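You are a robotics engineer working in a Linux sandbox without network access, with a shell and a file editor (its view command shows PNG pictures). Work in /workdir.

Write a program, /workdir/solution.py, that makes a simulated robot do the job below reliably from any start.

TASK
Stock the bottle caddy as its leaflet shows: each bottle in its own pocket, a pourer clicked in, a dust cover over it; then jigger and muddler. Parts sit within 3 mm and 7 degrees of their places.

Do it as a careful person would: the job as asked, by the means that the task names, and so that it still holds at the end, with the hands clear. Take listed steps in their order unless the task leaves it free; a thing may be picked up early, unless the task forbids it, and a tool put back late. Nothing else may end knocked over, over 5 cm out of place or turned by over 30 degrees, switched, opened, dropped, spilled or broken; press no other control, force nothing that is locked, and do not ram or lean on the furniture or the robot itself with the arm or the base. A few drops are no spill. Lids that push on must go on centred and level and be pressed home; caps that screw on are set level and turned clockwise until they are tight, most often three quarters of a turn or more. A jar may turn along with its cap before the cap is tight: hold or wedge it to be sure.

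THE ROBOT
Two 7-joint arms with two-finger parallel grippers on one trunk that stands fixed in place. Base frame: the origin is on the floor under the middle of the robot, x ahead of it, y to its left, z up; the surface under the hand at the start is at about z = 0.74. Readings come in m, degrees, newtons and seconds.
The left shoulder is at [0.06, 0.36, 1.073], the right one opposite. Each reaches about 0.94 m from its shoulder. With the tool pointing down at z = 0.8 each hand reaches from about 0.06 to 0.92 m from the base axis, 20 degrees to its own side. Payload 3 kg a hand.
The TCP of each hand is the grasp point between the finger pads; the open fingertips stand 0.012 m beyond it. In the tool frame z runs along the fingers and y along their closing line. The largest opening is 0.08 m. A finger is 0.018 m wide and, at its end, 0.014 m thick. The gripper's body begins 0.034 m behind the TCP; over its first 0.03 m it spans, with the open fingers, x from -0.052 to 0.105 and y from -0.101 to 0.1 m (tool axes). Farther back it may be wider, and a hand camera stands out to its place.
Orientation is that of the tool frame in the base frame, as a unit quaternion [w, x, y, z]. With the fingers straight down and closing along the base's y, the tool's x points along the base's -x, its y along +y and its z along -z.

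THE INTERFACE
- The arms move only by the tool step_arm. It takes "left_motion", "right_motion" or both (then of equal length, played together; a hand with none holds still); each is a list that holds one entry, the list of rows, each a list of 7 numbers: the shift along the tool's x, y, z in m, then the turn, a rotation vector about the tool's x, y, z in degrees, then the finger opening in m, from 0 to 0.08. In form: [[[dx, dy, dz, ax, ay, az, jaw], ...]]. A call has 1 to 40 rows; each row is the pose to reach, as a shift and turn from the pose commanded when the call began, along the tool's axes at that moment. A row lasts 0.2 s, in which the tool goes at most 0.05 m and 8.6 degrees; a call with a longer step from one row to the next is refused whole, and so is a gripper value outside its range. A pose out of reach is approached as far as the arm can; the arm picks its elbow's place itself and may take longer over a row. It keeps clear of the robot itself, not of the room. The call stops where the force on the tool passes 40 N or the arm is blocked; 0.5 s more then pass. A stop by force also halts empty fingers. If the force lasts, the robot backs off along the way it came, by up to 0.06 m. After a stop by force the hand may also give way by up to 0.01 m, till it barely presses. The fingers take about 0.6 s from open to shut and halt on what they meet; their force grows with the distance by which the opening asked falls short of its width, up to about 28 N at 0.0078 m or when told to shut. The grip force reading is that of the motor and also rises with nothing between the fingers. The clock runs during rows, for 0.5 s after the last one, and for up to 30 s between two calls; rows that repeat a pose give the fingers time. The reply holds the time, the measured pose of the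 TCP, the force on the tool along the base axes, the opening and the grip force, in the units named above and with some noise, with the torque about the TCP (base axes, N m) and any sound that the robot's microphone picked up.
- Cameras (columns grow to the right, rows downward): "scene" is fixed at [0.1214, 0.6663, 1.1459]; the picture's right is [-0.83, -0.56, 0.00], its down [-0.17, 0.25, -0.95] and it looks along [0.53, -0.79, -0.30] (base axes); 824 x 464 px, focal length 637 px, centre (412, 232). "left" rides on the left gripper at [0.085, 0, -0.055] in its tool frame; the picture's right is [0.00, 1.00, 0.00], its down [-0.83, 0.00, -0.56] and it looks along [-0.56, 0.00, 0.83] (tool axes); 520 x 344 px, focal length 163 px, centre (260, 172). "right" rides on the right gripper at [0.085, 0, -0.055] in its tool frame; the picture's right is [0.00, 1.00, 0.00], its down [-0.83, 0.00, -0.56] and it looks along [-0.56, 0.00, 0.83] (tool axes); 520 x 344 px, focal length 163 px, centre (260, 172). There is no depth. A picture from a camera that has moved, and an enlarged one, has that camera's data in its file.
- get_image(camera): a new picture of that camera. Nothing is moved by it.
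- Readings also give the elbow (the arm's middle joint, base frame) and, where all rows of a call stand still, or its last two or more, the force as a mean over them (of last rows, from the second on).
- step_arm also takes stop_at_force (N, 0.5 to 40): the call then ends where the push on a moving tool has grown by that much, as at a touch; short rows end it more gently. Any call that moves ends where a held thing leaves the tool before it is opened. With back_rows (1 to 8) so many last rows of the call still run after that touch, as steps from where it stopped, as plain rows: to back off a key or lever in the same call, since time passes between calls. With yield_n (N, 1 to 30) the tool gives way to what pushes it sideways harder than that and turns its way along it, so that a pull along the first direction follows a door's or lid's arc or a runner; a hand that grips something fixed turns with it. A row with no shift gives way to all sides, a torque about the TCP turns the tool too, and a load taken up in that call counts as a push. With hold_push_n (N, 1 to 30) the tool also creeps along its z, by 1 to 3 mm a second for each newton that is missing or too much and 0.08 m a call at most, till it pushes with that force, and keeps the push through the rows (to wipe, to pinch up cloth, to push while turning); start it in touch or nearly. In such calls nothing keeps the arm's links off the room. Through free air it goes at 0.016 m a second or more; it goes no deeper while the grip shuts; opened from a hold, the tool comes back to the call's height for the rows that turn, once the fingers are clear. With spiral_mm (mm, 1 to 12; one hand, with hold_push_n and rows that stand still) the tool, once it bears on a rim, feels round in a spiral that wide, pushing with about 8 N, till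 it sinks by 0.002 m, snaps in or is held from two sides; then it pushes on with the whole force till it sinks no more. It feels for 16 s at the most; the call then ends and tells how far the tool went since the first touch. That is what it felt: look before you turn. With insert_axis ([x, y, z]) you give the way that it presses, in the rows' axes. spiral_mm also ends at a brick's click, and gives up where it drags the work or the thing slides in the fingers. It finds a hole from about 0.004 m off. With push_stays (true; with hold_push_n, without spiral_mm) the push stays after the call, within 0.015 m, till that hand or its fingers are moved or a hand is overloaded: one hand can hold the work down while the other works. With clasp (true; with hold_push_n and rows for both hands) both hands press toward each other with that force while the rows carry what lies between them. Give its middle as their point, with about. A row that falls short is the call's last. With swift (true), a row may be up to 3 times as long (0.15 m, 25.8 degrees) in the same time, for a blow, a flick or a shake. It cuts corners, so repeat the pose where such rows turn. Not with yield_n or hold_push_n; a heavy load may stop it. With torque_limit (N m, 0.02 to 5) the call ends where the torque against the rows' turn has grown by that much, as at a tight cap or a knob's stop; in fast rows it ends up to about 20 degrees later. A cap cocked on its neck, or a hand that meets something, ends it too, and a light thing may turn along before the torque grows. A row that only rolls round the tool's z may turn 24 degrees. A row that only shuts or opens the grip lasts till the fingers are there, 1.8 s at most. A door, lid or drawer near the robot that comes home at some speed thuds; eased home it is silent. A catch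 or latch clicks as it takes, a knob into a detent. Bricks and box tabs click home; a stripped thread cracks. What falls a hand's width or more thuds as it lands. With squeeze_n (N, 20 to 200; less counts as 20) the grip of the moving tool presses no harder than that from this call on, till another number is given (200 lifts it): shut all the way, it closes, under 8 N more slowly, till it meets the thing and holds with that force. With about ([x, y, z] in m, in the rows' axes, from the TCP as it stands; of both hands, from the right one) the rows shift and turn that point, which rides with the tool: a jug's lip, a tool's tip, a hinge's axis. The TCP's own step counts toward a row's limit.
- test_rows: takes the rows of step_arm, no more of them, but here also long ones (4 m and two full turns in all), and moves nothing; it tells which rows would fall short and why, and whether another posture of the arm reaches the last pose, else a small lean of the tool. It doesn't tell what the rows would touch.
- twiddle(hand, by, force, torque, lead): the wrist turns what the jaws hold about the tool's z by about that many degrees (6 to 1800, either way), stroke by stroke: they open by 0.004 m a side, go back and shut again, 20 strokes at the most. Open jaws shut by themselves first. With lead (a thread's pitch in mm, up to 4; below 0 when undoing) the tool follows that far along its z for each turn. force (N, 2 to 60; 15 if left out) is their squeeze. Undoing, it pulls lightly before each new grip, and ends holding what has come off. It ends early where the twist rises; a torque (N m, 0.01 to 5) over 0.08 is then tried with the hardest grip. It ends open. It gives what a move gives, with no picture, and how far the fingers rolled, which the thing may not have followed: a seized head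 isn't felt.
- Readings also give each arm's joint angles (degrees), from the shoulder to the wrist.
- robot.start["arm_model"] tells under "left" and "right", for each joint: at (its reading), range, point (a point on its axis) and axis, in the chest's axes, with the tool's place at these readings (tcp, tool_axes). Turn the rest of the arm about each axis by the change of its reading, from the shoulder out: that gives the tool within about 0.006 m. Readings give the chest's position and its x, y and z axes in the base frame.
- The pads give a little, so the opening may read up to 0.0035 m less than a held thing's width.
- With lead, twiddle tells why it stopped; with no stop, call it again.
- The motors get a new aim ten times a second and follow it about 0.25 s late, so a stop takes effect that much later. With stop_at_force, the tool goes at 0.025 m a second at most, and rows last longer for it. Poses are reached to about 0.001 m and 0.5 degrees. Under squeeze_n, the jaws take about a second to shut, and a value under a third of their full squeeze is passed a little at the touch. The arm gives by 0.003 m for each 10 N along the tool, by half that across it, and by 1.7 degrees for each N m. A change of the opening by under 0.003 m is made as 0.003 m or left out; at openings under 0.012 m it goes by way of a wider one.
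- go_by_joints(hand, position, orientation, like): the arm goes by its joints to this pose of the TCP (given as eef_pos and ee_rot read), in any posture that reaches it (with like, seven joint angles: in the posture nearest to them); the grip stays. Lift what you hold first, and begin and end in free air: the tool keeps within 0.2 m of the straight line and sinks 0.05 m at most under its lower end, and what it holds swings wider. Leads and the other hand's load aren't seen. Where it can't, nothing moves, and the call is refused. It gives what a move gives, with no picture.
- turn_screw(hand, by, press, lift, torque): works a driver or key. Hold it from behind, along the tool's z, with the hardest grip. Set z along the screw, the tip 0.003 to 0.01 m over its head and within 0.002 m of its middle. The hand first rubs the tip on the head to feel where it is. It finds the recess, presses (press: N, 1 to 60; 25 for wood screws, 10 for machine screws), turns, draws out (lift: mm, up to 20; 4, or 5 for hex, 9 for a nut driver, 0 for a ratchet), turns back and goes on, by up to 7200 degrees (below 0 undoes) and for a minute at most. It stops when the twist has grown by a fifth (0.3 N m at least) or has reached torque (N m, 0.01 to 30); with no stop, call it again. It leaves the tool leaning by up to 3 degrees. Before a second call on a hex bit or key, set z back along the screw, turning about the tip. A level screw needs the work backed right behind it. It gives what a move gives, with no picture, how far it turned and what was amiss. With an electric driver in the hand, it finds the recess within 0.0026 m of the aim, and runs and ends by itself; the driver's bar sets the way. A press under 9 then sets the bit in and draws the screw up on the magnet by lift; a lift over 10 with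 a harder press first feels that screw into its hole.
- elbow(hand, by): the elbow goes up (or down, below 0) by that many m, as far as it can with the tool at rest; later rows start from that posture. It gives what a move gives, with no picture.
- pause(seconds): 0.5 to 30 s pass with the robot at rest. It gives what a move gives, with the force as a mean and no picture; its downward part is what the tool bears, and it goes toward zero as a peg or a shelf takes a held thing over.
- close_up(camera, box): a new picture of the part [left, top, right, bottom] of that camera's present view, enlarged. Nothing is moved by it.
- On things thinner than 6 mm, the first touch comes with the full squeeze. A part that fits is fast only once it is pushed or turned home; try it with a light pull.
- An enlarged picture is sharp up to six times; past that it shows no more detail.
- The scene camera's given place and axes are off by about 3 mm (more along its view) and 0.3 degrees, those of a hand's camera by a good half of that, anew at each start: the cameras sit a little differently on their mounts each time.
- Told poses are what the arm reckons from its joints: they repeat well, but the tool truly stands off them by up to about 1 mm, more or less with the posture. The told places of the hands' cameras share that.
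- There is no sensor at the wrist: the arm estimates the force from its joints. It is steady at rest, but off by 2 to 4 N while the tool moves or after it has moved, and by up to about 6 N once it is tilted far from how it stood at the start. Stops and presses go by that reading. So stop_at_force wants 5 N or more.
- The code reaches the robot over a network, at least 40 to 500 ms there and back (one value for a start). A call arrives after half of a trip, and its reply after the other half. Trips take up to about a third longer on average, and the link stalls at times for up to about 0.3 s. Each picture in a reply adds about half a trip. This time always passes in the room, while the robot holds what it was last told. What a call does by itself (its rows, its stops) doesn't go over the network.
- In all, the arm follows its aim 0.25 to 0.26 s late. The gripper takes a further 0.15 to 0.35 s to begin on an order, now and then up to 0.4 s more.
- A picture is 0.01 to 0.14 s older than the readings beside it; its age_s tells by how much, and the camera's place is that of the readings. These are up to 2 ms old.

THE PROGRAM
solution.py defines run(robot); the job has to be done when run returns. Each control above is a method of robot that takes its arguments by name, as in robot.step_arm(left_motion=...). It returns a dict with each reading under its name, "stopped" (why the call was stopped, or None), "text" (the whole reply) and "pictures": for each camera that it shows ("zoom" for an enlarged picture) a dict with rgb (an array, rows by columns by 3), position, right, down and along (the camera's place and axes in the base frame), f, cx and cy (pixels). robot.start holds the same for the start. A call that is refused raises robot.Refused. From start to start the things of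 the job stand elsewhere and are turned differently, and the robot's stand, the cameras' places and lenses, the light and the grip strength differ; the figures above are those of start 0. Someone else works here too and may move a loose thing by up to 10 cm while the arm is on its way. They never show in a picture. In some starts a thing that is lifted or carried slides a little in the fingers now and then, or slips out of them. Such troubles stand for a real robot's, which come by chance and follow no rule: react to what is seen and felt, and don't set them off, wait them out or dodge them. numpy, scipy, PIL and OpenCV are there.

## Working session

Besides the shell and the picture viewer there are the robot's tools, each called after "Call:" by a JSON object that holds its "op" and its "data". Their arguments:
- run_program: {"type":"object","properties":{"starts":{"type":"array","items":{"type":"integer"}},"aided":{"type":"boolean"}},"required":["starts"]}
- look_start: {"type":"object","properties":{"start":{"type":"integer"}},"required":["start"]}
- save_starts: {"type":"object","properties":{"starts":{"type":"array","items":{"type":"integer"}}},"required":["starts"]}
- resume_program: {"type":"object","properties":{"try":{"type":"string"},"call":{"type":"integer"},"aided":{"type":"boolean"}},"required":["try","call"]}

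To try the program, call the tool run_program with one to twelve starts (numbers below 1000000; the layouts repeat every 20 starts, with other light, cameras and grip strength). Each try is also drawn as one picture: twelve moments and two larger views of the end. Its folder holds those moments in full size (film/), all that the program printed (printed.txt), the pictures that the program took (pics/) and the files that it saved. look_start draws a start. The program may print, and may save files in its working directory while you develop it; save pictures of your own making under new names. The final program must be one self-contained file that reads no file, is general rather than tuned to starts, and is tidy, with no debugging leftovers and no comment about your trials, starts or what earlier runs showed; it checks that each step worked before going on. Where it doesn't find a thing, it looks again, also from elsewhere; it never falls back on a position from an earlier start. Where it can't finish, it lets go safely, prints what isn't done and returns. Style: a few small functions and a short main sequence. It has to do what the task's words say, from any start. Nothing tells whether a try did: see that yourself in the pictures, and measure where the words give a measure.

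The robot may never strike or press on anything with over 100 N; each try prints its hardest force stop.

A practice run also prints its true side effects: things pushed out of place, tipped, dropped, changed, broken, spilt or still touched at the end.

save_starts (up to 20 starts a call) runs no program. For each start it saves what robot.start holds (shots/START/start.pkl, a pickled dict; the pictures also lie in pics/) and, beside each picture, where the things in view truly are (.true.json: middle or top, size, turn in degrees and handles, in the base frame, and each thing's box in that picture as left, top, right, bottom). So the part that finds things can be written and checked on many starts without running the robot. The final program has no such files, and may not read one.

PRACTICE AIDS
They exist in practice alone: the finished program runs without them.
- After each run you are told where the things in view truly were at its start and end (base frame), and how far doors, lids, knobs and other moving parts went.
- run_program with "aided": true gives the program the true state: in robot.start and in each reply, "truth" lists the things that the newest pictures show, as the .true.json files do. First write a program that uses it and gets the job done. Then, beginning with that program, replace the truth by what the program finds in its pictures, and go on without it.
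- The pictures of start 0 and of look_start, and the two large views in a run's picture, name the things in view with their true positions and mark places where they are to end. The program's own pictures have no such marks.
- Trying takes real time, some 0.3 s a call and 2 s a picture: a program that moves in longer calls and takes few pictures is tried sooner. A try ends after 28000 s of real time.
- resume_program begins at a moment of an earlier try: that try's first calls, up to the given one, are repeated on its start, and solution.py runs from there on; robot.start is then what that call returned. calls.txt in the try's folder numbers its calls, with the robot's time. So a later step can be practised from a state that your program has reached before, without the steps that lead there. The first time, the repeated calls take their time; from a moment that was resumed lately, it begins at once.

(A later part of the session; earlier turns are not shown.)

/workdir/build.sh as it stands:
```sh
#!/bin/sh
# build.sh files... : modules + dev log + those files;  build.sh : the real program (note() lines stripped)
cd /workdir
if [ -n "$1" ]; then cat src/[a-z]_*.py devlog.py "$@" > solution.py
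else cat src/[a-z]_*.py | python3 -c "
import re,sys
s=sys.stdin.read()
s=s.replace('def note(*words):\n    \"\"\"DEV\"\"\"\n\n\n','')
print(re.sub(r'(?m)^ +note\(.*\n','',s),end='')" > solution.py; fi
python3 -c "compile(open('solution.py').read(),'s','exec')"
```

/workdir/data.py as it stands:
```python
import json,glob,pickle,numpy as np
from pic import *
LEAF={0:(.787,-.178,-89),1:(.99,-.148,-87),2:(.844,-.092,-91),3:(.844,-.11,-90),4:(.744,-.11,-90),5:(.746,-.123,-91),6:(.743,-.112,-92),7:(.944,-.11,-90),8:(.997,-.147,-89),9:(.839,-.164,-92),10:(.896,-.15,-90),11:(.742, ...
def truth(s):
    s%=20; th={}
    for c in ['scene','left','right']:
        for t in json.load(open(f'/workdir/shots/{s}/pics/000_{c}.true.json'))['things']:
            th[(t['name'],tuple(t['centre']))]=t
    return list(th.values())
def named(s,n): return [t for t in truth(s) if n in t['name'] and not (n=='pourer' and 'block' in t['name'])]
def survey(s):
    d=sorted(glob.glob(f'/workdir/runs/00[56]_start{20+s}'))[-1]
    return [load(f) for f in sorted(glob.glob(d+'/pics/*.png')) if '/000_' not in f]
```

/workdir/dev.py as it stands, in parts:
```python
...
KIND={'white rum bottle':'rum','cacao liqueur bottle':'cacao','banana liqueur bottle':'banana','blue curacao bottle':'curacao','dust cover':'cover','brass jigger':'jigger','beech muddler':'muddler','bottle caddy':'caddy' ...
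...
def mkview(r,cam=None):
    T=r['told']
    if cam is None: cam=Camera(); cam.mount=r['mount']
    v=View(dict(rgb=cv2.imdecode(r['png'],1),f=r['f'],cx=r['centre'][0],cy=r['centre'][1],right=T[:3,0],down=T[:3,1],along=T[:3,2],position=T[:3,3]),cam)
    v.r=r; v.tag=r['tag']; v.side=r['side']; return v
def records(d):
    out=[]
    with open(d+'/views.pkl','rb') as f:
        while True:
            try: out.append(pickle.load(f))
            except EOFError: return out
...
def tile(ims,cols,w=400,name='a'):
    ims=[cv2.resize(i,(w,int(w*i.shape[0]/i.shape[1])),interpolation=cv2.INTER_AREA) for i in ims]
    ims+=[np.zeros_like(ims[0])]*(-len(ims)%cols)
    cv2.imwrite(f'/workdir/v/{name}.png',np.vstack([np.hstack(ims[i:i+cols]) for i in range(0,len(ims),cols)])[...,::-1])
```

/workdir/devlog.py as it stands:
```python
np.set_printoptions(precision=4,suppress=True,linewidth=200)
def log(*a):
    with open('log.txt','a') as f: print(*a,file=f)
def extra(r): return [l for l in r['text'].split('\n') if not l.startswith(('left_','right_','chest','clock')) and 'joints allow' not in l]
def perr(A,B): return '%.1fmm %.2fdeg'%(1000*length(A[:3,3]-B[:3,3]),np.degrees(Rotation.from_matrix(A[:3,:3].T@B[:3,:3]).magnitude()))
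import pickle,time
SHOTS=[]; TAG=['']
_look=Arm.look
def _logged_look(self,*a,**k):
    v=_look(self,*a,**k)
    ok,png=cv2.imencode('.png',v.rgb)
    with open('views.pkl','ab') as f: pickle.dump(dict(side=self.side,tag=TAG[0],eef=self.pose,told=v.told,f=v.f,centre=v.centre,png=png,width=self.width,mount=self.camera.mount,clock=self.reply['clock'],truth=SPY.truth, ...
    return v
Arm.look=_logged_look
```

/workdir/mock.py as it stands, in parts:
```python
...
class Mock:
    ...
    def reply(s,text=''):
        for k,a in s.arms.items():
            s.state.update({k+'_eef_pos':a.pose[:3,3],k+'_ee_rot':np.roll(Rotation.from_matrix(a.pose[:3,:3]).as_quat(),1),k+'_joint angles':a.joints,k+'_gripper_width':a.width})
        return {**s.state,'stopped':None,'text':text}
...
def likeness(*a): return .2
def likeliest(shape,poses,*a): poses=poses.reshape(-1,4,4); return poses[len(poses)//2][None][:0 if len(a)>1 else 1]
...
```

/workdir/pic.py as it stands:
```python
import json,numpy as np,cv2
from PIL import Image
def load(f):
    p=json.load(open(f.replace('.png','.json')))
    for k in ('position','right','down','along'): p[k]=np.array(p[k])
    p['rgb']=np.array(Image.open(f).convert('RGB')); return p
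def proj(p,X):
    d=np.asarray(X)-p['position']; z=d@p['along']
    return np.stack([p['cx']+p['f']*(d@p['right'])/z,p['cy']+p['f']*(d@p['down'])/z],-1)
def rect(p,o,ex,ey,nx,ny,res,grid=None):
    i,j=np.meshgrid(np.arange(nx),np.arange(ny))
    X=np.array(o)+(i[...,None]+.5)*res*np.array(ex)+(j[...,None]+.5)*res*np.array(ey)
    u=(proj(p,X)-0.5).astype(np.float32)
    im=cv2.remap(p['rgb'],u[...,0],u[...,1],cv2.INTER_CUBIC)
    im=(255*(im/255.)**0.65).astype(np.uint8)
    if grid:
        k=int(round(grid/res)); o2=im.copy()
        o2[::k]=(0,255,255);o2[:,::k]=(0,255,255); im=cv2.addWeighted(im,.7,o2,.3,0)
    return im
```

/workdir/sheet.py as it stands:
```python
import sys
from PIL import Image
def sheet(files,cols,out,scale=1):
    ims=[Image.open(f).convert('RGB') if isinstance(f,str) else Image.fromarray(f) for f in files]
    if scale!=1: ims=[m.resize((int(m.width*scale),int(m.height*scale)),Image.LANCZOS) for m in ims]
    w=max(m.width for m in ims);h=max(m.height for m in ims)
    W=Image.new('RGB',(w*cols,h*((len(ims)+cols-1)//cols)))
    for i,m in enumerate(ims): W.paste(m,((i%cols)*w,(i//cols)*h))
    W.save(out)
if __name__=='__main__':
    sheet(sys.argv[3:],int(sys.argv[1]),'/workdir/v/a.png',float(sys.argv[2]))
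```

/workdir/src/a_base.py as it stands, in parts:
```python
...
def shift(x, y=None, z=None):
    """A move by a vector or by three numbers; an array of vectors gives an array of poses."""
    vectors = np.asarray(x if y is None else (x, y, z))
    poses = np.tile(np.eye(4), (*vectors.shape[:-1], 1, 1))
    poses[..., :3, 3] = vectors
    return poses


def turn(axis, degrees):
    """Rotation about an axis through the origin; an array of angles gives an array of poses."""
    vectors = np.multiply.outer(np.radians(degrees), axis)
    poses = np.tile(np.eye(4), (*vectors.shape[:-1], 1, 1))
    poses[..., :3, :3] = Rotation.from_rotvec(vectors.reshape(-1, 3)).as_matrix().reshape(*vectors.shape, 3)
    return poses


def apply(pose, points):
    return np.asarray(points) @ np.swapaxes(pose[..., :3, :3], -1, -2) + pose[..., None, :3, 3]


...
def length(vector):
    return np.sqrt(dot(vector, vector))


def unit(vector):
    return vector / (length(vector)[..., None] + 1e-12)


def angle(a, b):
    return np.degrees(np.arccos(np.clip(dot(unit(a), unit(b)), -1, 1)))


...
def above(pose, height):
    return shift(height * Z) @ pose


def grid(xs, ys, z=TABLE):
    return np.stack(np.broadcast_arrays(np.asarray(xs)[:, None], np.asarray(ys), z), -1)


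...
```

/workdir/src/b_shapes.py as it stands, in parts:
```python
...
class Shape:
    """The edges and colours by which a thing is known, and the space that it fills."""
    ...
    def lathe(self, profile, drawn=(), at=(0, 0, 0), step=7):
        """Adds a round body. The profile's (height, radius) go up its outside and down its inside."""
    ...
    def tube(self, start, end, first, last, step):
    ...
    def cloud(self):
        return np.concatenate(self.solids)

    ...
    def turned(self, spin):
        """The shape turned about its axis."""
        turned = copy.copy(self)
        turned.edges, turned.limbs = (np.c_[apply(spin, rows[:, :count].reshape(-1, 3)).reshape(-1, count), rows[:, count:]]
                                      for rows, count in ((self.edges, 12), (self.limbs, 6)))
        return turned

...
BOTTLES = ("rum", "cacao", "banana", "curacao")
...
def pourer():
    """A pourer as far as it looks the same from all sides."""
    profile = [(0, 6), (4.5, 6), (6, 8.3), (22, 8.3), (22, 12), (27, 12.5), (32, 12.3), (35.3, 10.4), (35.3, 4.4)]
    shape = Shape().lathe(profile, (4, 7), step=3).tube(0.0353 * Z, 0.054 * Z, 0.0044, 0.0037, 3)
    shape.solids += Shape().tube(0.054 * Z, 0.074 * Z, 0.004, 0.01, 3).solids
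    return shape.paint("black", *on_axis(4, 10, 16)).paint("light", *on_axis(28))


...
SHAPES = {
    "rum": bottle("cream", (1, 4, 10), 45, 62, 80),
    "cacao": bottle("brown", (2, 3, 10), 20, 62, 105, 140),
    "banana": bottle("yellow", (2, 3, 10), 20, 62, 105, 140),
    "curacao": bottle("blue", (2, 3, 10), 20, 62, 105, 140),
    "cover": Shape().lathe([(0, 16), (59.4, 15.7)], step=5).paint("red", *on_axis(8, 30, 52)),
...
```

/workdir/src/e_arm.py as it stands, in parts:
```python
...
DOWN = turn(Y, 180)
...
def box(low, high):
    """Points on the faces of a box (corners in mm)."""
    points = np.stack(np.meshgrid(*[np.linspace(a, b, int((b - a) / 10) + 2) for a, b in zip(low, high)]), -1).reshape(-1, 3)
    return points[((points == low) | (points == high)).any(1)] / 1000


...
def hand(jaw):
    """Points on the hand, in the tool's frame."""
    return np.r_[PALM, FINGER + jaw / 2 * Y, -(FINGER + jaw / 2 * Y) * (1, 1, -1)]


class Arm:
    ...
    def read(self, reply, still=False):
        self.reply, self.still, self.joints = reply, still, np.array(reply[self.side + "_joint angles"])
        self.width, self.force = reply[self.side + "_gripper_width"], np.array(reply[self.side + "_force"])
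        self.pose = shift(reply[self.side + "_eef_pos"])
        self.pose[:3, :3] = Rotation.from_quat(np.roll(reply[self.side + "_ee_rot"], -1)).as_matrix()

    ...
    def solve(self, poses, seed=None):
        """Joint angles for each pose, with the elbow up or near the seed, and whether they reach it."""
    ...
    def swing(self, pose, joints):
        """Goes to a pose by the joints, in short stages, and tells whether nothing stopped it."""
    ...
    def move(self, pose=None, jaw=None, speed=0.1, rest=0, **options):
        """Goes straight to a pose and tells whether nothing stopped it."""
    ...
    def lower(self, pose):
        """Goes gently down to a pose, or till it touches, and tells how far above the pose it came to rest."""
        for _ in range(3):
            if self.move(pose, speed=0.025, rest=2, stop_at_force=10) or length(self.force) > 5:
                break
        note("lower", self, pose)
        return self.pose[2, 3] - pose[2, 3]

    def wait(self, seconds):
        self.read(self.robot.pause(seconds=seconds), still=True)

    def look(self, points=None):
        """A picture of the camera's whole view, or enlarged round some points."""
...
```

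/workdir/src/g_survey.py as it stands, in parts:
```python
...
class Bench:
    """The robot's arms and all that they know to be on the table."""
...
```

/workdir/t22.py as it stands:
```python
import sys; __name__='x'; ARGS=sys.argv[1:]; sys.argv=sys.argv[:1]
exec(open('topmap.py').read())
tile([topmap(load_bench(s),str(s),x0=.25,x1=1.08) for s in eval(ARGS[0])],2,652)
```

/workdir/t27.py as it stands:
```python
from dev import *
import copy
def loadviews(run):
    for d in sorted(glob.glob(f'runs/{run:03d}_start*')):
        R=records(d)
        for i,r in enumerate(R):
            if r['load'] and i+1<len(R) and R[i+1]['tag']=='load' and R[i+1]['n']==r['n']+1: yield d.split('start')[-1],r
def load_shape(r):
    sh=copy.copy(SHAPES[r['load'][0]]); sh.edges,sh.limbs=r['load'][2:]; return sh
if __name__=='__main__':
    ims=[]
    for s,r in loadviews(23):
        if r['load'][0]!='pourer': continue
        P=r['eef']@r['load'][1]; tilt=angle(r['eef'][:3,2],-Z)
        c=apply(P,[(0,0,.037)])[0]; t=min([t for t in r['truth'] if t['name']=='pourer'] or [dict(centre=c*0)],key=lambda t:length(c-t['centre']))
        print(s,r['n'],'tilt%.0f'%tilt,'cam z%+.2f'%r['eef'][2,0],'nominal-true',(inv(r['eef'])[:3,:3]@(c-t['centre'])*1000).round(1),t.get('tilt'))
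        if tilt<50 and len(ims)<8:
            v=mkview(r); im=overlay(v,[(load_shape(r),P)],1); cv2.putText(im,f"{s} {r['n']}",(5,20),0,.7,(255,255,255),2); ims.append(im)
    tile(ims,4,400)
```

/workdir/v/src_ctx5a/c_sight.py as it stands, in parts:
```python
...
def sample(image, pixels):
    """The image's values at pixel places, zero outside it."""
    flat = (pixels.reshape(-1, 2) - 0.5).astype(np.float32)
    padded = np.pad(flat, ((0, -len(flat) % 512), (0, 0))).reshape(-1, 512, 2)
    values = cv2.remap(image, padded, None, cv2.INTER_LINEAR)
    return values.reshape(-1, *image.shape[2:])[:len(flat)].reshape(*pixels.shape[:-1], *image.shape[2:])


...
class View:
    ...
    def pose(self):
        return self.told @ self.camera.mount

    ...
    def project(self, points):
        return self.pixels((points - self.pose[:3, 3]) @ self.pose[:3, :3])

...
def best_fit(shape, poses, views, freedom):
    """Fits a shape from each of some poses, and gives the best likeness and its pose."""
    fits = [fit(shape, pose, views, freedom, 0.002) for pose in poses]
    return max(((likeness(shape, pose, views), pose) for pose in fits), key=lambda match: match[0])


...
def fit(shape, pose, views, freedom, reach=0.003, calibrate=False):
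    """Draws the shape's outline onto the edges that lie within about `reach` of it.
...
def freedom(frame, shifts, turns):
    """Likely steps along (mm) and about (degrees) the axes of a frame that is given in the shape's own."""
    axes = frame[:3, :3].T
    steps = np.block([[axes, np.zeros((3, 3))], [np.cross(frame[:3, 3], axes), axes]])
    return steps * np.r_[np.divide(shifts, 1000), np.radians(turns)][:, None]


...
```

```bash
cd /workdir && for s in 123 120 128; do grep -E "^    (spout|pinch|press)" runs/023_start$s/log.txt | awk '{if($1=="spout") printf "%s ",$NF; else if($1=="pinch") printf "[%s %s>%s] ",$3,$4,$5; else printf "PRESS%s ",$2} END{print ""}'; done; grep -h "press" runs/023_start*/log.txt | cut -c1-60 | paste - - - 
```

```text
yaw168/167 [0.0 100.5>100.5] yaw-93/-92 [0.0 1.1>1.1] PRESS-5.1 yaw-90/-91 yaw-173/-175 [0.0 81.2>81.2] yaw-93/-93 [0.0 1.4>1.4] PRESS-5.2 yaw-92/-92 yaw35/38 [0.0 -125.9>-125.9] yaw-88/-88 [0.0 -2.5>-2.5] PRESS-5.2 yaw-86/-91 [0.0 -4.8>-4.8] yaw-95/-96 [0.0 4.1>4.1] yaw-85/-92 [0.0 -6.3>-6.3] yaw-96/-98 [0.0 5.0>5.0] yaw-93/-93 yaw64/63 [0.0 -154.7>-154.7] yaw-91/-92 [0.0 0.1>0.1] PRESS-5.6 yaw-88/-92 
yaw148/147 [0.0 121.4>121.4] yaw-92/-91 [0.0 1.4>1.4] PRESS-4.9 yaw-89/-90 yaw-122/-123 [0.0 31.3>31.3] yaw-91/-92 [0.0 0.4>0.4] PRESS-5.9 yaw-92/-92 yaw34/36 [0.0 -124.0>-124.0] yaw-87/-87 [0.0 -2.1>-2.1] PRESS-5.7 yaw-85/-88 [0.0 -4.1>-4.1] yaw-84/-92 [0.0 -5.4>-5.4] yaw-97/-98 [0.0 7.4>7.4] yaw-87/-91 yaw-129/-129 [0.0 38.7>38.7] yaw-91/-91 [0.0 0.8>0.8] PRESS-5.8 yaw-89/-90 
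yaw-178/-177 [30.0 87.9>76.9] yaw-103/-101 [30.0 13.3>6.6] yaw-95/-94 [45.0 4.9>4.9] yaw-92/-87 [45.0 2.4>2.4] PRESS-2.0 yaw-78/-83 [45.0 -11.9>-11.9] yaw-96/-93 [45.0 5.9>5.9] yaw-89/-88 yaw-123/-124 [30.0 33.3>33.3] yaw-91/-91 [30.0 1.6>1.6] PRESS-2.1 yaw-90/-89 yaw23/24 [15.0 -112.3>-89.8] yaw-67/-66 [15.0 -21.9>-10.9] yaw-78/-77 [45.0 -11.4>-11.4] yaw-90/-87 [30.0 0.7>0.7] PRESS-3.1 yaw-87/-86 yaw52/47 [0.0 -140.7>-140.7] yaw-93/-93 [15.0 3.7>3.7] PRESS-3.5 yaw-91/-89 
    press -4.9 F [-1. -0.  3.] stop	    press -5.9 F [-0. -1.  5.] stop	    press -5.7 F [ 0. -1.  4.] stop
    press -5.8 F [ 0. -3.  4.] stop	    press -5.1 F [-4.  0. 32.] 	    press -5.2 F [-5. -1. 33.] 
    press -5.2 F [-1.  0.  3.] stop	    press -5.6 F [-2. -1.  3.] stop	    press -5.6 F [-1.  1. -1.] stop
    press -6.6 F [0. 0. 2.] stop	    press -4.2 F [-1. -0.  1.] stop	    press -4.9 F [-1.  0.  2.] stop
    press -3.1 F [-5. -0. 33.] 	    press -5.6 F [-4. -3. 28.] 	    press -6.3 F [-3. -3. 29.] 
    press -5.4 F [-3. -0. 28.] 	    press -2.0 F [2. 1. 6.] stop	    press -2.1 F [0. 1. 2.] stop
    press -3.1 F [-4.  1. 33.] 	    press -3.5 F [-5.  2. 31.] 	    press -5.1 F [-1.  0.  1.] stop
    press -4.3 F [-0. -0.  1.] stop	    press -4.6 F [-2. -1.  1.] stop	    press -5.4 F [-0.  1.  3.] stop
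```

```bash
cd /workdir && cat > t32.py <<'E'
from t27 import *
ims=[]
for s,r in loadviews(23):
    if (s,r['n']) in [('127',233),('127',577),('128',531),('123',530)]:
        P=r['eef']@r['load'][1]; v=mkview(r)
        c=apply(P,[(0,0,.037)])[0]; t=min([t for t in r['truth'] if t['name']=='pourer'],key=lambda t:length(c-t['centre']))
        P=shift(np.array(t['centre'])-c)@P
        o=P[:3,3]; u=unit(np.cross(Z,v.pose[:3,3]-o))
        K=18; S,Rr=np.meshgrid(np.arange(42*K,-3*K,-1)/K,np.arange(-14*K,14*K)/K,indexing='ij')
        pts=o+S[...,None]*P[:3,2]/1000+Rr[...,None]*u/1000
        im=sample(v.rgb,v.project(pts)[0]); im=(255*(im/255.)**.55).astype(np.uint8).copy()
        for k in range(0,42,2):
            y=(42-k)*K; cv2.line(im,(0,y),(20 if k%10 else 45,y),(255,0,0),1); cv2.putText(im,str(k),(24,y+4),0,.4,(255,0,0),1)
        for k in(-12,-10,-8,-6,-4,4,6,8,10,12):
            for y in range(0,45*K,18): cv2.line(im,((14+k)*K,y),((14+k)*K,y+3),(0,255,0),1)
        ims.append(im); print(s,r['n'],'elev',90-angle(v.pose[:3,3]-o-.012*Z,Z))
tile(ims[:3],3,504)
E
python3 t32.py
```

```text
123 530 elev -3.0475386373941546
127 233 elev -0.5761234651053968
127 577 elev -0.6961558820269005
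128 531 elev -2.192229105321303
```

View /workdir/v/a.png

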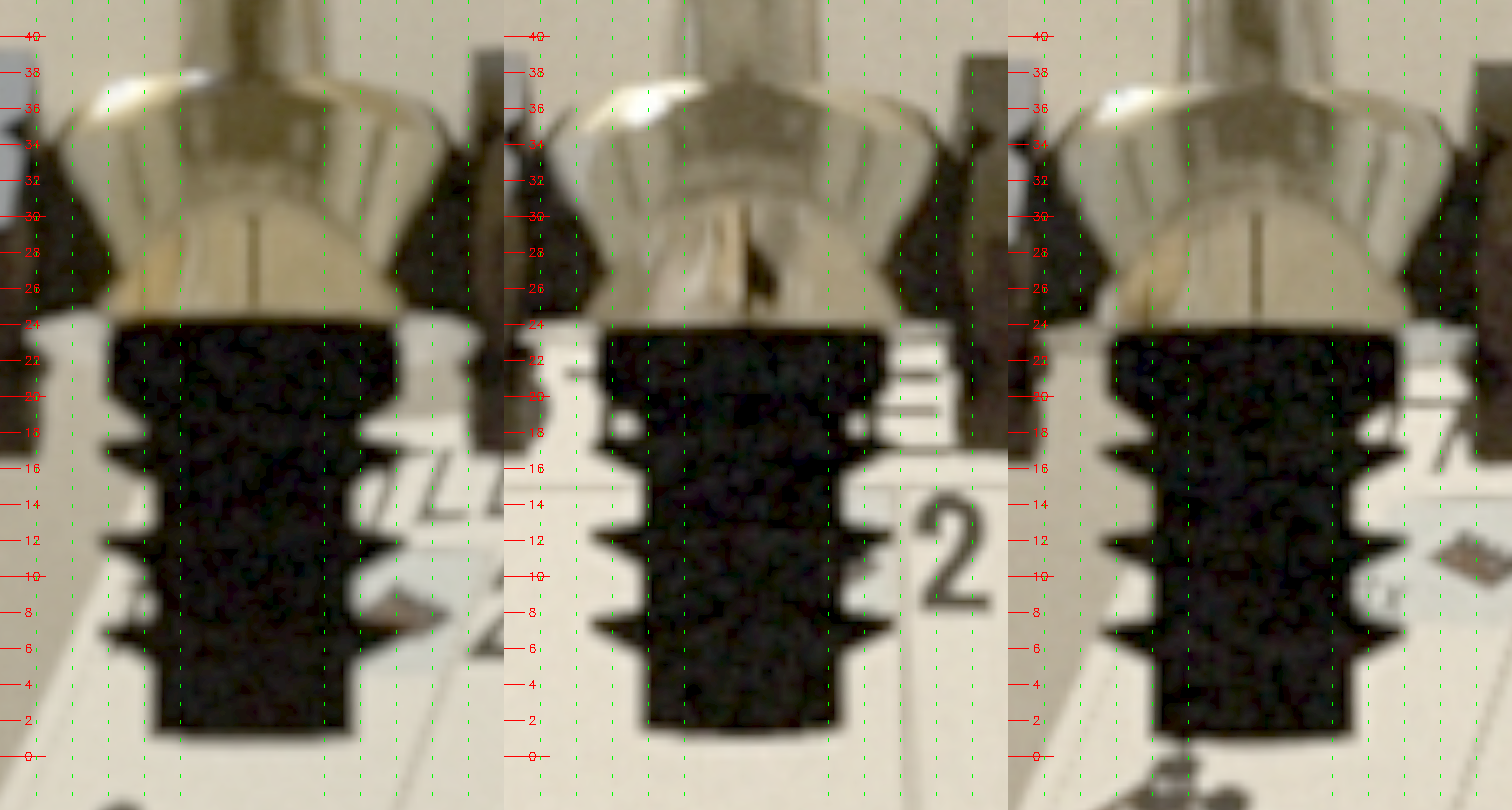

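```bash
cd /workdir && cp src/b_shapes.py v/b_shapes_old.py && python3 - <<'E'
p='src/b_shapes.py'; s=open(p).read()
s=s.replace('''    profile = [(0, 6), (4.5, 6), (6, 8.3), (22, 8.3), (22, 12), (27, 12.5), (32, 12.3), (35.3, 10.4), (35.3, 4.4)]
    shape = Shape().lathe(profile, (4, 7), step=3).tube(0.0353 * Z, 0.054 * Z, 0.0044, 0.0037, 3)
''','''    fins = [corner for height in (6.3, 11.3, 16.3) for corner in ((height - 1.3, 5.7), (height, 8.8), (height + 0.7, 5.7))]
    profile = [(1, 5.7), *fins, (19.5, 8.2), (22, 8.2), (22, 12), (27, 12.5), (32, 12.3), (35.3, 10.4), (35.3, 4.4)]
    shape = Shape().lathe(profile, (12, 15), step=3).tube(0.0353 * Z, 0.054 * Z, 0.0044, 0.0037, 3)
''')
open(p,'w').write(s)
E
cat > t33.py <<'E'
from t27 import *
def true_spout(r):
    # the spout shape turned like the recorded one
    tip=r['load'][2][-1,:3]; ref=SHAPES['spout'].edges[-1,:3]; c=r['load'][2][-20:,:3].mean(0); c0=SHAPES['spout'].edges[-20:,:3].mean(0)
    return SHAPES['spout'].turned(turn(Z,np.degrees(np.arctan2(c[1],c[0])-np.arctan2(c0[1],c0[0]))))
def samples(*runs):
    for run in runs:
      for s,r in loadviews(run):
        kind=r['load'][0]; sh=true_spout(r) if kind=='pourer' else SHAPES[kind]
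        P=r['eef']@r['load'][1]; h=.037 if kind=='pourer' else sh.cloud()[:,2].max()/2
        c=apply(P,[(0,0,h)])[0]; ts=[t for t in r['truth'] if KIND.get(t['name'])==kind and length(c-t['centre'])<.04]
        if ts: yield s,r,kind,sh,P,h,min(ts,key=lambda t:length(c-t['centre']))
if __name__=='__main__':
  for s,r,kind,sh,P,h,t in samples(23):
    if kind!='pourer': continue
    V=[mkview(r)]; play=freedom(inv(r['load'][1]),(1.5,.5,1.5),(0,0,0))
    p=fit(sh,P,V,play,.002); p=fit(sh,p,V,play,.001)
    e=lambda p:(apply(p,[(0,0,h)])[0]-t['centre'])*1000
    lat=unit(np.cross(r['eef'][:3,1],Z))*np.sign(r['eef'][2,0])
    print(s,r['n'],'cam%+.2f'%r['eef'][2,0],'nom %.2f lat%5.1f z%5.1f | fit %.2f lat%5.1f z%5.1f'%(likeness(sh,P,V),e(P)@lat,e(P)[2],likeness(sh,p,V),e(p)@lat,e(p)[2]))
E
python3 t33.py
```

```text
120 230 cam-0.71 nom 0.22 lat  0.3 z  0.5 | fit 0.24 lat  2.1 z  0.7
120 322 cam-0.86 nom 0.26 lat -0.0 z  0.4 | fit 0.28 lat -1.2 z  0.5
120 515 cam-0.86 nom 0.23 lat -0.2 z  0.9 | fit 0.26 lat -0.2 z  0.4
120 670 cam-0.97 nom 0.22 lat -0.8 z  0.8 | fit 0.30 lat -0.7 z -0.4
123 194 cam-0.87 nom 0.21 lat -0.8 z  0.5 | fit 0.21 lat  0.8 z  0.1
123 272 cam+0.96 nom 0.24 lat  0.8 z -0.8 | fit 0.28 lat  1.3 z -0.4
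123 530 cam-0.71 nom 0.22 lat -0.0 z -0.1 | fit 0.27 lat  0.8 z  0.4
123 705 cam+0.97 nom 0.24 lat  1.0 z -2.5 | fit 0.29 lat  1.7 z -1.6
125 215 cam+0.96 nom 0.05 lat  5.8 z  1.5 | fit 0.13 lat  4.7 z  3.0
125 318 cam-0.71 nom 0.06 lat -0.5 z  2.2 | fit 0.22 lat  1.2 z  0.0
125 418 cam-0.71 nom 0.16 lat -0.7 z  0.6 | fit 0.21 lat  1.4 z -0.0
125 532 cam-0.71 nom 0.08 lat  0.1 z -0.6 | fit 0.19 lat  2.2 z  0.1
125 628 cam-0.87 nom 0.13 lat  0.4 z -0.1 | fit 0.18 lat -0.2 z -0.4
127 233 cam-0.71 nom 0.22 lat -1.1 z  0.6 | fit 0.22 lat -0.4 z  0.7
127 361 cam+0.86 nom 0.16 lat  0.5 z -2.7 | fit 0.26 lat  0.9 z -2.0
127 368 cam+0.87 nom 0.28 lat  0.5 z -2.3 | fit 0.28 lat  0.7 z -1.8
127 376 cam+0.86 nom 0.28 lat  0.4 z -2.1 | fit 0.28 lat  0.5 z -2.0
127 457 cam+0.97 nom 0.23 lat  1.0 z -2.2 | fit 0.32 lat  1.1 z -1.6
127 577 cam-0.70 nom 0.19 lat -1.3 z -0.0 | fit 0.26 lat  0.6 z  0.5
127 745 cam-0.71 nom 0.22 lat -0.8 z  1.0 | fit 0.27 lat -0.3 z  0.5
128 222 cam-0.71 nom 0.24 lat -0.6 z  0.3 | fit 0.24 lat  0.6 z  0.5
128 410 cam-0.87 nom 0.23 lat -1.5 z  0.3 | fit 0.25 lat -0.9 z  0.5
128 531 cam-0.71 nom 0.17 lat  0.5 z -0.8 | fit 0.22 lat  1.5 z  0.1
128 694 cam-0.87 nom 0.25 lat -0.4 z  0.8 | fit 0.24 lat  1.0 z  0.5
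139 217 cam+0.97 nom 0.24 lat -0.4 z -0.9 | fit 0.29 lat -0.5 z -1.6
139 322 cam+0.97 nom 0.30 lat  0.6 z -1.1 | fit 0.30 lat  0.9 z -0.7
139 427 cam+0.97 nom 0.28 lat -0.5 z -0.8 | fit 0.32 lat -0.2 z -0.8
139 527 cam-0.87 nom 0.18 lat -0.7 z  0.2 | fit 0.19 lat  1.5 z -0.3
```

```bash
cd /workdir && cat > t34.py <<'E'
from t33 import *
rng=np.random.default_rng(0)
def see(shape,tool,hold,views,trusts,depth):
    pose,axis=tool@hold,hold[:3,2]
    slides = grid(np.arange(-0.008, 0.009, 0.002), np.arange(-0.036, 0.003, 0.002), 0).reshape(-1,3) @ [np.cross(Y, axis), axis, Y]
    fits=[]
    for steps,swivels,give,trust,d in ((np.zeros((1,3)),[0],0,1,depth),(slides,[0],0,trusts[0],1.5),(slides,np.arange(-30,31,2),3,trusts[1],1.5)):
        poses=tool@shift(steps[:,None])@turn(Y,swivels)@hold
        frame=inv(pose)@views[0].pose; frame[:3,3]=inv(hold)[:3,3]
        value,fitted=best_fit(shape,likeliest(shape,poses,views,2),views,freedom(frame,(.7,1.5,d),(give,give/6,give/6)))
        fits.append((value*trust,fitted))
    k=int(np.argmax([f[0] for f in fits])); return k,fits[k][0],fits[k][1],[f[0] for f in fits]
res=collections.defaultdict(list)
for s,r,kind,sh,P,h,t in samples(23):
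    V=[mkview(r)]; key=kind if kind not in BOTTLES else 'bottle'
    if kind=='pourer': key+='+' if r['eef'][2,0]>0 else '-'
    e=lambda p:(apply(p,[(0,0,h)])[0]-t['centre'])*1000
    lat=unit(np.cross(r['eef'][:3,1],Z))
    for slid in (0,1):
        d=np.zeros(3)
        if slid:
            a=rng.uniform(0,1)*(kind=='pourer'); side=lat*np.sign(lat@r['eef'][:3,2])
            d=rng.uniform(.003,.008)*a*side-Z*rng.uniform(.003,.022)*(1-a)
        k,v,p,vs=see(sh,r['eef'],inv(r['eef'])@shift(-d)@P,V,(.85,.7),.4)
        res[key,slid].append((k,v,length(e(p)[:2]),e(p)[2],angle(p[:3,2],Z)))
        if length(e(p)[:2])>2.3 or abs(e(p)[2])>3 or k==2 or (k and not slid): print(s,r['n'],key,'slid',(d*1000).round(0),k,np.round(vs,2),e(p).round(1))
for k in sorted(res): a=np.array(res[k]); print(k,len(a),'hyp',np.bincount(a[:,0].astype(int)),'minlike %.2f'%a[:,1].min(),'lat mean %.1f max %.1f'%(a[:,2].mean(),a[:,2].max()),'z %.1f..%.1f'%(a[:,3].min(),a[:,3].max()),'tilt %.1f'%a[:,4].max())
E
time python3 t34.py
```

```text
120 175 bottle slid [0. 0. 0.] 1 [0.22 0.23 0.19] [-0.1  0.2  1.5]
120 230 pourer- slid [-2.  1. -2.] 0 [0.23 0.2  0.18] [ 2.6 -2.   0.6]
120 740 cover slid [ -0.  -0. -22.] 2 [0.15 0.33 0.33] [-0.2 -0.3  0.7]
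120 790 cover slid [ 0.  0. -6.] 1 [0.22 0.24 0.2 ] [-2.  -1.1  3.9]
123 194 pourer- slid [ 1. -0. -8.] 2 [0.07 0.18 0.19] [ 3.  -1.   0.3]
125 143 bottle slid [0. 0. 0.] 1 [0.15 0.27 0.22] [ 0.6  0.9 -0. ]
125 215 pourer+ slid [0. 0. 0.] 1 [0.13 0.15 0.13] [-0.8  1.8 -0.7]
125 532 pourer- slid [ -0.   0. -14.] 1 [0.03 0.12 0.11] [-5.   3.6  1.1]
125 788 jigger slid [0. 0. 0.] 1 [0.28 0.31 0.26] [-0.9 -0.5  0.6]
125 812 muddler slid [  0.  -0. -14.] 2 [0.2  0.24 0.25] [-0.4 -0.1  0.5]
127 128 bottle slid [  0.  -0. -15.] 1 [0.09 0.18 0.15] [-2.3  2.2 -1.4]
127 152 bottle slid [  0.  -0. -13.] 1 [0.1  0.25 0.21] [0.1 0.8 5.2]
127 207 bottle slid [0. 0. 0.] 0 [0.35 0.3  0.25] [0.9 2.3 0.4]
127 207 bottle slid [ 0.  0. -4.] 1 [0.21 0.3  0.25] [0.9 2.3 0.4]
127 233 pourer- slid [ 4.  0. -3.] 1 [0.18 0.2  0.17] [3.  0.6 0.7]
128 198 bottle slid [0. 0. 0.] 1 [0.19 0.2  0.19] [-0.2  0.1  1. ]
128 410 pourer- slid [ 1.  1. -5.] 1 [0.1  0.22 0.19] [1.8 1.7 1. ]
128 694 pourer- slid [  0.   0. -16.] 1 [0.   0.21 0.19] [2.2 1.7 1.8]
139 98 bottle slid [  0.   0. -17.] 1 [0.08 0.25 0.2 ] [2.4 0.1 0. ]
139 527 pourer- slid [-2.  4. -2.] 0 [0.18 0.16 0.14] [ 0.9 -3.  -0.8]
139 759 jigger slid [0. 0. 0.] 1 [0.27 0.3  0.26] [-0.6  0.6  1. ]
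('bottle', 0) 25 hyp [22  3] minlike 0.20 lat mean 1.2 max 2.4 z -0.6..2.3 tilt 0.4
('bottle', 1) 25 hyp [ 1 24] minlike 0.18 lat mean 1.2 max 3.2 z -1.4..5.2 tilt 0.4
('cover', 0) 25 hyp [25] minlike 0.30 lat mean 0.9 max 1.5 z -0.6..0.9 tilt 0.3
('cover', 1) 25 hyp [ 0 24  1] minlike 0.24 lat mean 0.7 max 2.3 z -0.4..3.9 tilt 3.4
('jigger', 0) 6 hyp [4 2] minlike 0.30 lat mean 1.0 max 1.4 z -0.1..1.0 tilt 0.3
('jigger', 1) 6 hyp [1 5] minlike 0.30 lat mean 1.0 max 1.7 z 0.7..1.8 tilt 0.3
('muddler', 0) 6 hyp [6] minlike 0.28 lat mean 1.2 max 2.1 z -0.4..0.5 tilt 0.3
('muddler', 1) 6 hyp [0 5 1] minlike 0.25 lat mean 1.2 max 1.8 z -0.6..0.5 tilt 0.7
('pourer+', 0) 10 hyp [9 1] minlike 0.15 lat mean 1.0 max 1.9 z -2.6..-0.7 tilt 0.8
('pourer+', 1) 10 hyp [2 8] minlike 0.15 lat mean 1.1 max 2.0 z -2.2..1.1 tilt 0.8
('pourer-', 0) 18 hyp [18] minlike 0.18 lat mean 0.8 max 1.4 z -0.5..0.9 tilt 0.3
('pourer-', 1) 18 hyp [ 5 12  1] minlike 0.12 lat mean 2.3 max 6.2 z -0.8..1.8 tilt 5.1
real	1m11.288s
user	1m7.383s
sys	0m4.686s
```

```bash
cd /workdir && python3 - <<'E'
s=open('t34.py').read()
a=s.index('def see('); b=s.index('res=coll')
s=s[:a]+'''SLIPS = [([0], [0], [0], 1), ([0], range(-36, 3), [0], 0.9), (range(-8, 9), range(-24, 3), [0], 0.82),
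         (range(-8, 9, 2), range(-24, 3, 2), range(-30, 31, 3), 0.7)]
def see(shape,tool,hold,views,trusts,depth):
    pose,axis=tool@hold,hold[:3,2]; fits=[]
    for across,along,swivels,trust in SLIPS:
        slides=grid(across,along,0).reshape(-1,1,3)@[np.cross(Y,axis),axis,Y]/1000
        poses=tool@shift(slides)@turn(Y,swivels)@hold
        frame=inv(pose)@views[0].pose; frame[:3,3]=inv(hold)[:3,3]
        value,fitted=best_fit(shape,likeliest(shape,poses,views),views,freedom(frame,(.7,1.5,.4),(len(swivels)//10,0,0)))
        fits.append((value*trust,fitted))
    k=int(np.argmax([f[0] for f in fits])); return k,fits[k][0],fits[k][1],[f[0] for f in fits]
'''+s[b:]
s=s.replace("k==2 or (k and not slid)","k==3")
open('t34.py','w').write(s)
E
time python3 t34.py
```

```text
120 98 bottle slid [-0.  0. -4.] 1 [0.17 0.31 0.29 0.25] [-2.4  0.1 -0.2]
120 230 pourer- slid [-2.  1. -2.] 0 [0.23 0.21 0.2  0.18] [ 2.6 -2.   0.6]
125 418 pourer- slid [ -2.   1. -10.] 1 [0.04 0.19 0.17 0.15] [ 2.3 -0.3 -0. ]
127 152 bottle slid [  0.  -0. -13.] 1 [0.1  0.28 0.25 0.21] [ 2.4 -0.5 -1.4]
127 207 bottle slid [0. 0. 0.] 0 [0.35 0.32 0.29 0.25] [0.9 2.3 0.4]
127 207 bottle slid [ 0.  0. -4.] 1 [0.21 0.32 0.29 0.25] [0.9 2.3 0.4]
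127 233 pourer- slid [ 4.  0. -3.] 2 [0.18 0.17 0.19 0.17] [2.7 0.6 0.7]
127 577 pourer- slid [ 3.  3. -9.] 1 [0.05 0.22 0.21 0.18] [-1.9 -1.4  0.4]
128 222 pourer- slid [ 6.  2. -0.] 2 [0.18 0.17 0.21 0.19] [2.6 0.5 0.4]
128 531 pourer- slid [ 3.  2. -9.] 1 [0.02 0.19 0.19 0.17] [-3.  -2.1 -0.1]
139 527 pourer- slid [-2.  4. -2.] 0 [0.18 0.16 0.16 0.14] [ 0.9 -3.  -0.8]
('bottle', 0) 25 hyp [22  3] minlike 0.21 lat mean 1.2 max 2.4 z -0.6..1.1 tilt 0.4
('bottle', 1) 25 hyp [ 1 24] minlike 0.19 lat mean 1.3 max 2.5 z -1.4..2.5 tilt 0.4
('cover', 0) 25 hyp [25] minlike 0.30 lat mean 0.9 max 1.5 z -0.6..0.9 tilt 0.3
('cover', 1) 25 hyp [ 0 25] minlike 0.28 lat mean 0.7 max 1.6 z -0.4..1.0 tilt 0.3
('jigger', 0) 6 hyp [4 0 2] minlike 0.29 lat mean 1.1 max 1.4 z -0.1..1.1 tilt 0.3
('jigger', 1) 6 hyp [1 4 1] minlike 0.29 lat mean 1.1 max 1.7 z 0.1..1.8 tilt 0.3
('muddler', 0) 6 hyp [6] minlike 0.28 lat mean 1.2 max 2.1 z -0.4..0.5 tilt 0.3
('muddler', 1) 6 hyp [0 6] minlike 0.25 lat mean 1.2 max 1.7 z -0.7..0.5 tilt 0.3
('pourer+', 0) 10 hyp [9 0 1] minlike 0.15 lat mean 1.0 max 1.5 z -2.6..-0.9 tilt 0.8
('pourer+', 1) 10 hyp [2 3 5] minlike 0.14 lat mean 1.2 max 2.1 z -1.9..1.1 tilt 0.8
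('pourer-', 0) 18 hyp [18] minlike 0.18 lat mean 0.8 max 1.4 z -0.5..0.9 tilt 0.3
('pourer-', 1) 18 hyp [ 5 10  3] minlike 0.17 lat mean 1.6 max 3.6 z -0.8..0.8 tilt 0.3
real	0m47.497s
user	0m46.119s
sys	0m1.908s
```

```bash
cd /workdir && sed -n '/^#17/,/^#2/p' runs/023_start125/log.txt | cut -c1-140 | head -12; sed -n 176,190p runs/023_start125/calls.txt | tr '\n' ';'; python3 - <<'E'
from dev import *
R=records('runs/023_start125')
for r in R:
    cs=[t for t in r['truth'] if t['name']=='dust cover' and length(np.array(t['centre'][:2])-(.395,-.177))<.02]
    if cs and r['n']<200: last_=(r['n'],cs[0]['centre']); print(last_,end=' ')
    if r['n']==186:
        H=apply(r['eef'],hand(.047)); d=length(H[:,:2]-(.392,-.179))-.016; m=d<.005
        print('\n',r['eef'].round(2),'lowest hand point over cover',H[m,2].min() if m.any() else None)
E
```

```text
#175 t266 SHIFT>0.43,0.12 pourer [ 0.323 -0.248] right cost11.1 w39 tilt30
    spot 0.16 e[-0.0 -0.0 0.8] tilt90.1/90 yaw-82/-82
  MOVED 186 dust cover [ 0.398 -0.174  0.77 ] by 8 tilt 0
    closed 36.2/39
    spot 0.19 e[-0.3 1.2 -0.2] tilt90.2/90 yaw45/-45
#198 t330 STOCK pourer [0.428 0.117] right cost3.0 w25 tilt15
    spot 0.31 e[0.6 0.6 0.6] tilt89.2/90 yaw-135/-45
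  MOVED 208 pourer [0.403 0.09  0.752] by 2 tilt 90
    closed 23.8/25
    load 0.18 e[-0.7 1.7 -0.7] tilt0.3/2 yaw-30/141 slid [-0.9 -0.4  4.8] [0. 0. 0.]
    recaddy 0.24 e[-1.8 -0.0 -0.0] tilt0.0/0
    spout 0.32 e[-0.5 -0.2 -1.1] tilt0.0/0 yaw149/147
176 281.8 s step_arm;177 283.0 s step_arm;178 284.7 s go_by_joints;179 286.4 s go_by_joints;180 288.5 s go_by_joints;181 290.7 s go_by_joints;182 296.7 s step_arm;183 297.7 s pause;184 297.8 s close_up;185 298.8 s step_arm;186 301.6 s step_arm;187 303.3 s step_arm;188 305.3 s step_arm;189 307.6 s step_arm;190 309.1 s go_by_joints;(6, [0.392, -0.179, 0.77]) (10, [0.392, -0.179, 0.77]) (13, [0.392, -0.179, 0.77]) (14, [0.392, -0.179, 0.77]) (15, [0.392, -0.179, 0.77]) (18, [0.392, -0.179, 0.77]) (19, [0.392, -0.179, 0.77]) (22, [0.392, -0.179, 0.77]) (23, [0.392, -0.179, 0.77]) (24, [0.392, -0.179, 0.77]) (25, [0.392, -0.179, 0.77]) (29, [0.392, -0.179, 0.77]) (30, [0.392, -0.179, 0.77]) (31, [0.392, -0.179, 0.77]) (36, [0.392, -0.179, 0.77]) (37, [0.392, -0.179, 0.77]) (38, [0.392, -0.179, 0.77]) (42, [0.392, -0.179, 0.77]) (43, [0.392, -0.179, 0.77]) (44, [0.392, -0.179, 0.77]) (45, [0.392, -0.179, 0.77]) (46, [0.392, -0.179, 0.77]) (52, [0.392, -0.179, 0.77]) (53, [0.392, -0.179, 0.77]) (54, [0.392, -0.179, 0.77]) (57, [0.392, -0.179, 0.77]) (58, [0.392, -0.179, 0.77]) (59, [0.392, -0.179, 0.77]) (62, [0.392, -0.179, 0.77]) (63, [0.392, -0.179, 0.77]) (64, [0.392, -0.179, 0.77]) (65, [0.392, -0.179, 0.77]) (66, [0.392, -0.179, 0.77]) (70, [0.392, -0.179, 0.77]) (71, [0.392, -0.179, 0.77]) (72, [0.392, -0.179, 0.77]) (73, [0.392, -0.179, 0.77]) (78, [0.392, -0.179, 0.77]) (79, [0.392, -0.179, 0.77]) (80, [0.392, -0.179, 0.77]) (88, [0.392, -0.179, 0.77]) (97, [0.392, -0.179, 0.77]) (98, [0.392, -0.179, 0.77]) (104, [0.392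, -0.179, 0.77]) (110, [0.392, -0.179, 0.77]) (119, [0.392, -0.179, 0.77]) (120, [0.392, -0.179, 0.77]) (126, [0.392, -0.179, 0.77]) (133, [0.392, -0.179, 0.77]) (143, [0.392, -0.179, 0.77]) (144, [0.392, -0.179, 0.77]) (150, [0.392, -0.179, 0.77]) (158, [0.392, -0.179, 0.77]) (168, [0.392, -0.179, 0.77]) (169, [0.392, -0.179, 0.77]) (175, [0.392, -0.179, 0.77]) (184, [0.392, -0.179, 0.77]) (198, [0.398, -0.174, 0.77]) 
```

```bash
cd /workdir && python3 - <<'E'
from dev import *
R=records('runs/023_start125')
r=[r for r in R if r['n']==184][0]; T=above(r['eef'],-.045); print(T.round(3))
H=apply(T,hand(.047)); d=length(H[:,:2]-(.392,-.179))-.016
k=np.argsort(np.maximum(d,H[:,2]-.8))[:4]; print(np.c_[d[k]*1000,H[k],hand(.047)[k]*1000].round(3))
top=np.array([(.392+.016*np.cos(a),-.179+.016*np.sin(a),.8) for a in np.arange(0,6.28,.8)]); print((apply(inv(T),top)*1000).round(0))
cv2.imwrite('v/a.png',cv2.imdecode(r['png'],1)[...,::-1])
E
```

```text
[[-0.702 -0.586 -0.406  0.315]
 [-0.506  0.811 -0.295 -0.233]
 [ 0.502 -0.002 -0.865  0.757]
 [ 0.     0.     0.     1.   ]]
[[  9.452   0.374  -0.197   0.808 -34.     -4.615 -78.571]
 [  9.791   0.368  -0.189   0.807 -34.      4.615 -78.571]
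 [ 12.299   0.379  -0.204   0.808 -34.    -13.846 -78.571]
 [ 13.205   0.363  -0.182   0.807 -34.     13.846 -78.571]]
[[-71. -10. -91.]
 [-73.   2. -93.]
 [-67.  12. -89.]
 [-57.  15. -83.]
 [-48.   8. -78.]
 [-46.  -5. -77.]
 [-52. -15. -81.]
 [-63. -16. -87.]]
```

```bash
cd /workdir && cat probe.py | head -50; python3 t22.py "[10,2]" >/dev/null 2>&1; python3 - <<'E'
from data import *
for t in truth(10): print(t['name'],t['centre'])
E
```

```text
def note(*a): log(*a)
def run(robot):
    bench=Bench(robot)
    t0=time.time()
    TAG[0]='over'; overview(bench)
    log([(t.kind,t.pose[:2,3].round(3).tolist()) for t in bench.things],time.time()-t0)
    for arm in bench.arms:
        TAG[0]='tour'; V=tour(bench,arm)
        log(arm.side,len(V),bench.one('caddy').pose[:2,3],arm.camera.mount[:3,3]*1000,arm.reply['clock'],time.time()-t0)
    pickle.dump(([(t.kind,t.pose) for t in bench.things],{a.side:a.camera.mount for a in bench.arms}),open('bench.pkl','wb'))
bottle caddy [0.692, -0.16, 0.765]
white rum bottle [0.567, 0.042, 0.82]
dust cover [0.479, -0.283, 0.77]
cacao liqueur bottle [0.71, 0.053, 0.82]
dust cover [0.529, -0.459, 0.77]
banana liqueur bottle [0.566, -0.187, 0.82]
dust cover [0.539, -0.088, 0.77]
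blue curacao bottle [0.695, 0.168, 0.82]
dust cover [0.652, -0.53, 0.77]
brass jigger [0.572, 0.131, 0.777]
beech muddler [0.744, -0.407, 0.817]
pourer [0.473, -0.522, 0.752]
pourer [0.541, -0.35, 0.752]
pourer [0.738, -0.498, 0.752]
pourer [0.58, -0.277, 0.752]
cream charger [0.64, 0.28, 0.782]
```

```bash
cd /workdir && cat > probe2.py <<'E'
def note(*a): pass
def run(robot):
    global SPY
    class S: truth=[]; n=0
    SPY=S
    b=Bench(robot); R,L=b.arms
    def to(a,P):
        q,ok=a.solve(P[None]); 
        if not ok[0]: return 'ik'
        try: return a.swing(P,q[0])
        except robot.Refused as e: return 'REF'
    to(R,R.berth)
    L.move(jaw=.024)
    base=lambda t,r: shift(.66,.2,.74)@turn(X,r)@turn(Y,-t)
    for sign in (1,):
        F=lambda t,r: base(t,r)@turn(Z,180)@DOWN
        log('xaxis',F(60,0)[:3,0],F(60,0)[:3,2])
        log(to(L,above(F(45,0),.22)))
        for t,r in[(45,0),(52,0),(56,0),(60,0),(65,0),(70,0),(75,0),(80,0),(70,8),(70,-8),(62,12)]:
            L.move(above(F(t,r),.075)); L.lower(F(t,r)); L.wait(.5)
            n=-L.pose[2,:3]; log('t',t,r,'h %.1f'%(1000*(L.pose[2,3]-.74)),'model %.1f'%(1000*(hand(.024)@n).max()),'F',L.force.round(0),'M',L.reply['left_moment'],n.round(3))
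            L.aim=L.pose; L.move(above(L.aim,.04))
    L.move(above(L.aim,.25))
    to(L,shift(.5,.1,1.1)@turn(Z,0)@DOWN)
    # side picture of the left hand from the right camera
    for yaw in(90,):
        P=shift(.47,-.14,1.17)@turn(X,55)@turn(Z,yaw)@DOWN
        log('side',to(R,P)); R.look(apply(L.pose,box((-80,-100,-200),(120,100,10))))
    to(R,R.berth); to(L,L.berth)
    for a,s in((L,-1),(R,1)):
        for x in(.5,.42,.36,.3):
            row=[]
            for y in(-.1,0,.1,.2,.3):
                if s<0 and y>.25 and x<.4: continue
                row.append((s*y,to(a,shift(x,s*y,1.0)@DOWN)))
            log(a.side,x,row)
        to(a,a.berth)
E
./build.sh probe2.py
```

```text
(no output)
```

Call:
{"op": "run_program", "data": {"starts": [7], "aided": true}}

```text
start 7: the program ran to its end; ended at 255 s after 125 calls; force stops 0; side effects: none; picture: runs/026_start7/film.png
truly, at the start (base frame, m): bottle caddy middle [0.745, -0.096, 0.765], turned -87.0 degrees; white rum bottle middle [0.771, 0.13, 0.82], turned 67.0 degrees; dust cover middle [0.622, -0.034, 0.77], turned 75.0 degrees; cacao liqueur bottle middle [0.587, -0.101, 0.82], turned -65.0 degrees; dust cover middle [0.615, -0.468, 0.77], turned -98.0 degrees; banana liqueur bottle middle [0.585, 0.071, 0.82], turned 58.0 degrees; dust cover middle [0.519, -0.345, 0.77], turned 27.0 degrees; blue curacao bottle middle [0.871, 0.237, 0.82], turned -4.0 degrees; dust cover middle [0.513, -0.276, 0.77], turned -33.0 degrees; brass jigger middle [0.602, -0.266, 0.777], turned 142.0 degrees; beech muddler middle [0.759, -0.372, 0.817], turned -88.0 degrees; pourer middle [0.823, -0.485, 0.753], turned -61.0 degrees; pourer middle [0.872, -0.37, 0.752], turned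 -148.0 degrees; pourer middle [0.529, -0.463, 0.752], turned -71.0 degrees; pourer middle [0.765, -0.479, 0.753], turned 123.0 degrees; red nozzle middle [0.59, 0.56, 0.751], turned -90.0 degrees
truly, at the end (base frame, m): bottle caddy middle [0.745, -0.096, 0.765], turned -87.0 degrees; white rum bottle middle [0.771, 0.13, 0.82], turned 67.0 degrees; dust cover middle [0.622, -0.034, 0.77], turned 75.0 degrees; cacao liqueur bottle middle [0.587, -0.101, 0.82], turned -65.0 degrees; dust cover middle [0.615, -0.468, 0.77], turned -98.0 degrees; banana liqueur bottle middle [0.585, 0.071, 0.82], turned 58.0 degrees; dust cover middle [0.519, -0.345, 0.77], turned 27.0 degrees; blue curacao bottle middle [0.871, 0.237, 0.82], turned -4.0 degrees; dust cover middle [0.513, -0.276, 0.77], turned -33.0 degrees; brass jigger middle [0.602, -0.266, 0.777], turned 142.0 degrees; beech muddler middle [0.759, -0.372, 0.817], turned -88.0 degrees; pourer middle [0.823, -0.485, 0.753], turned -61.0 degrees; pourer middle [0.872, -0.37, 0.752], turned -148.0 degrees; pourer middle [0.529, -0.463, 0.752], turned -71.0 degrees; pourer middle [0.765, -0.479, 0.753], turned 123.0 degrees
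```

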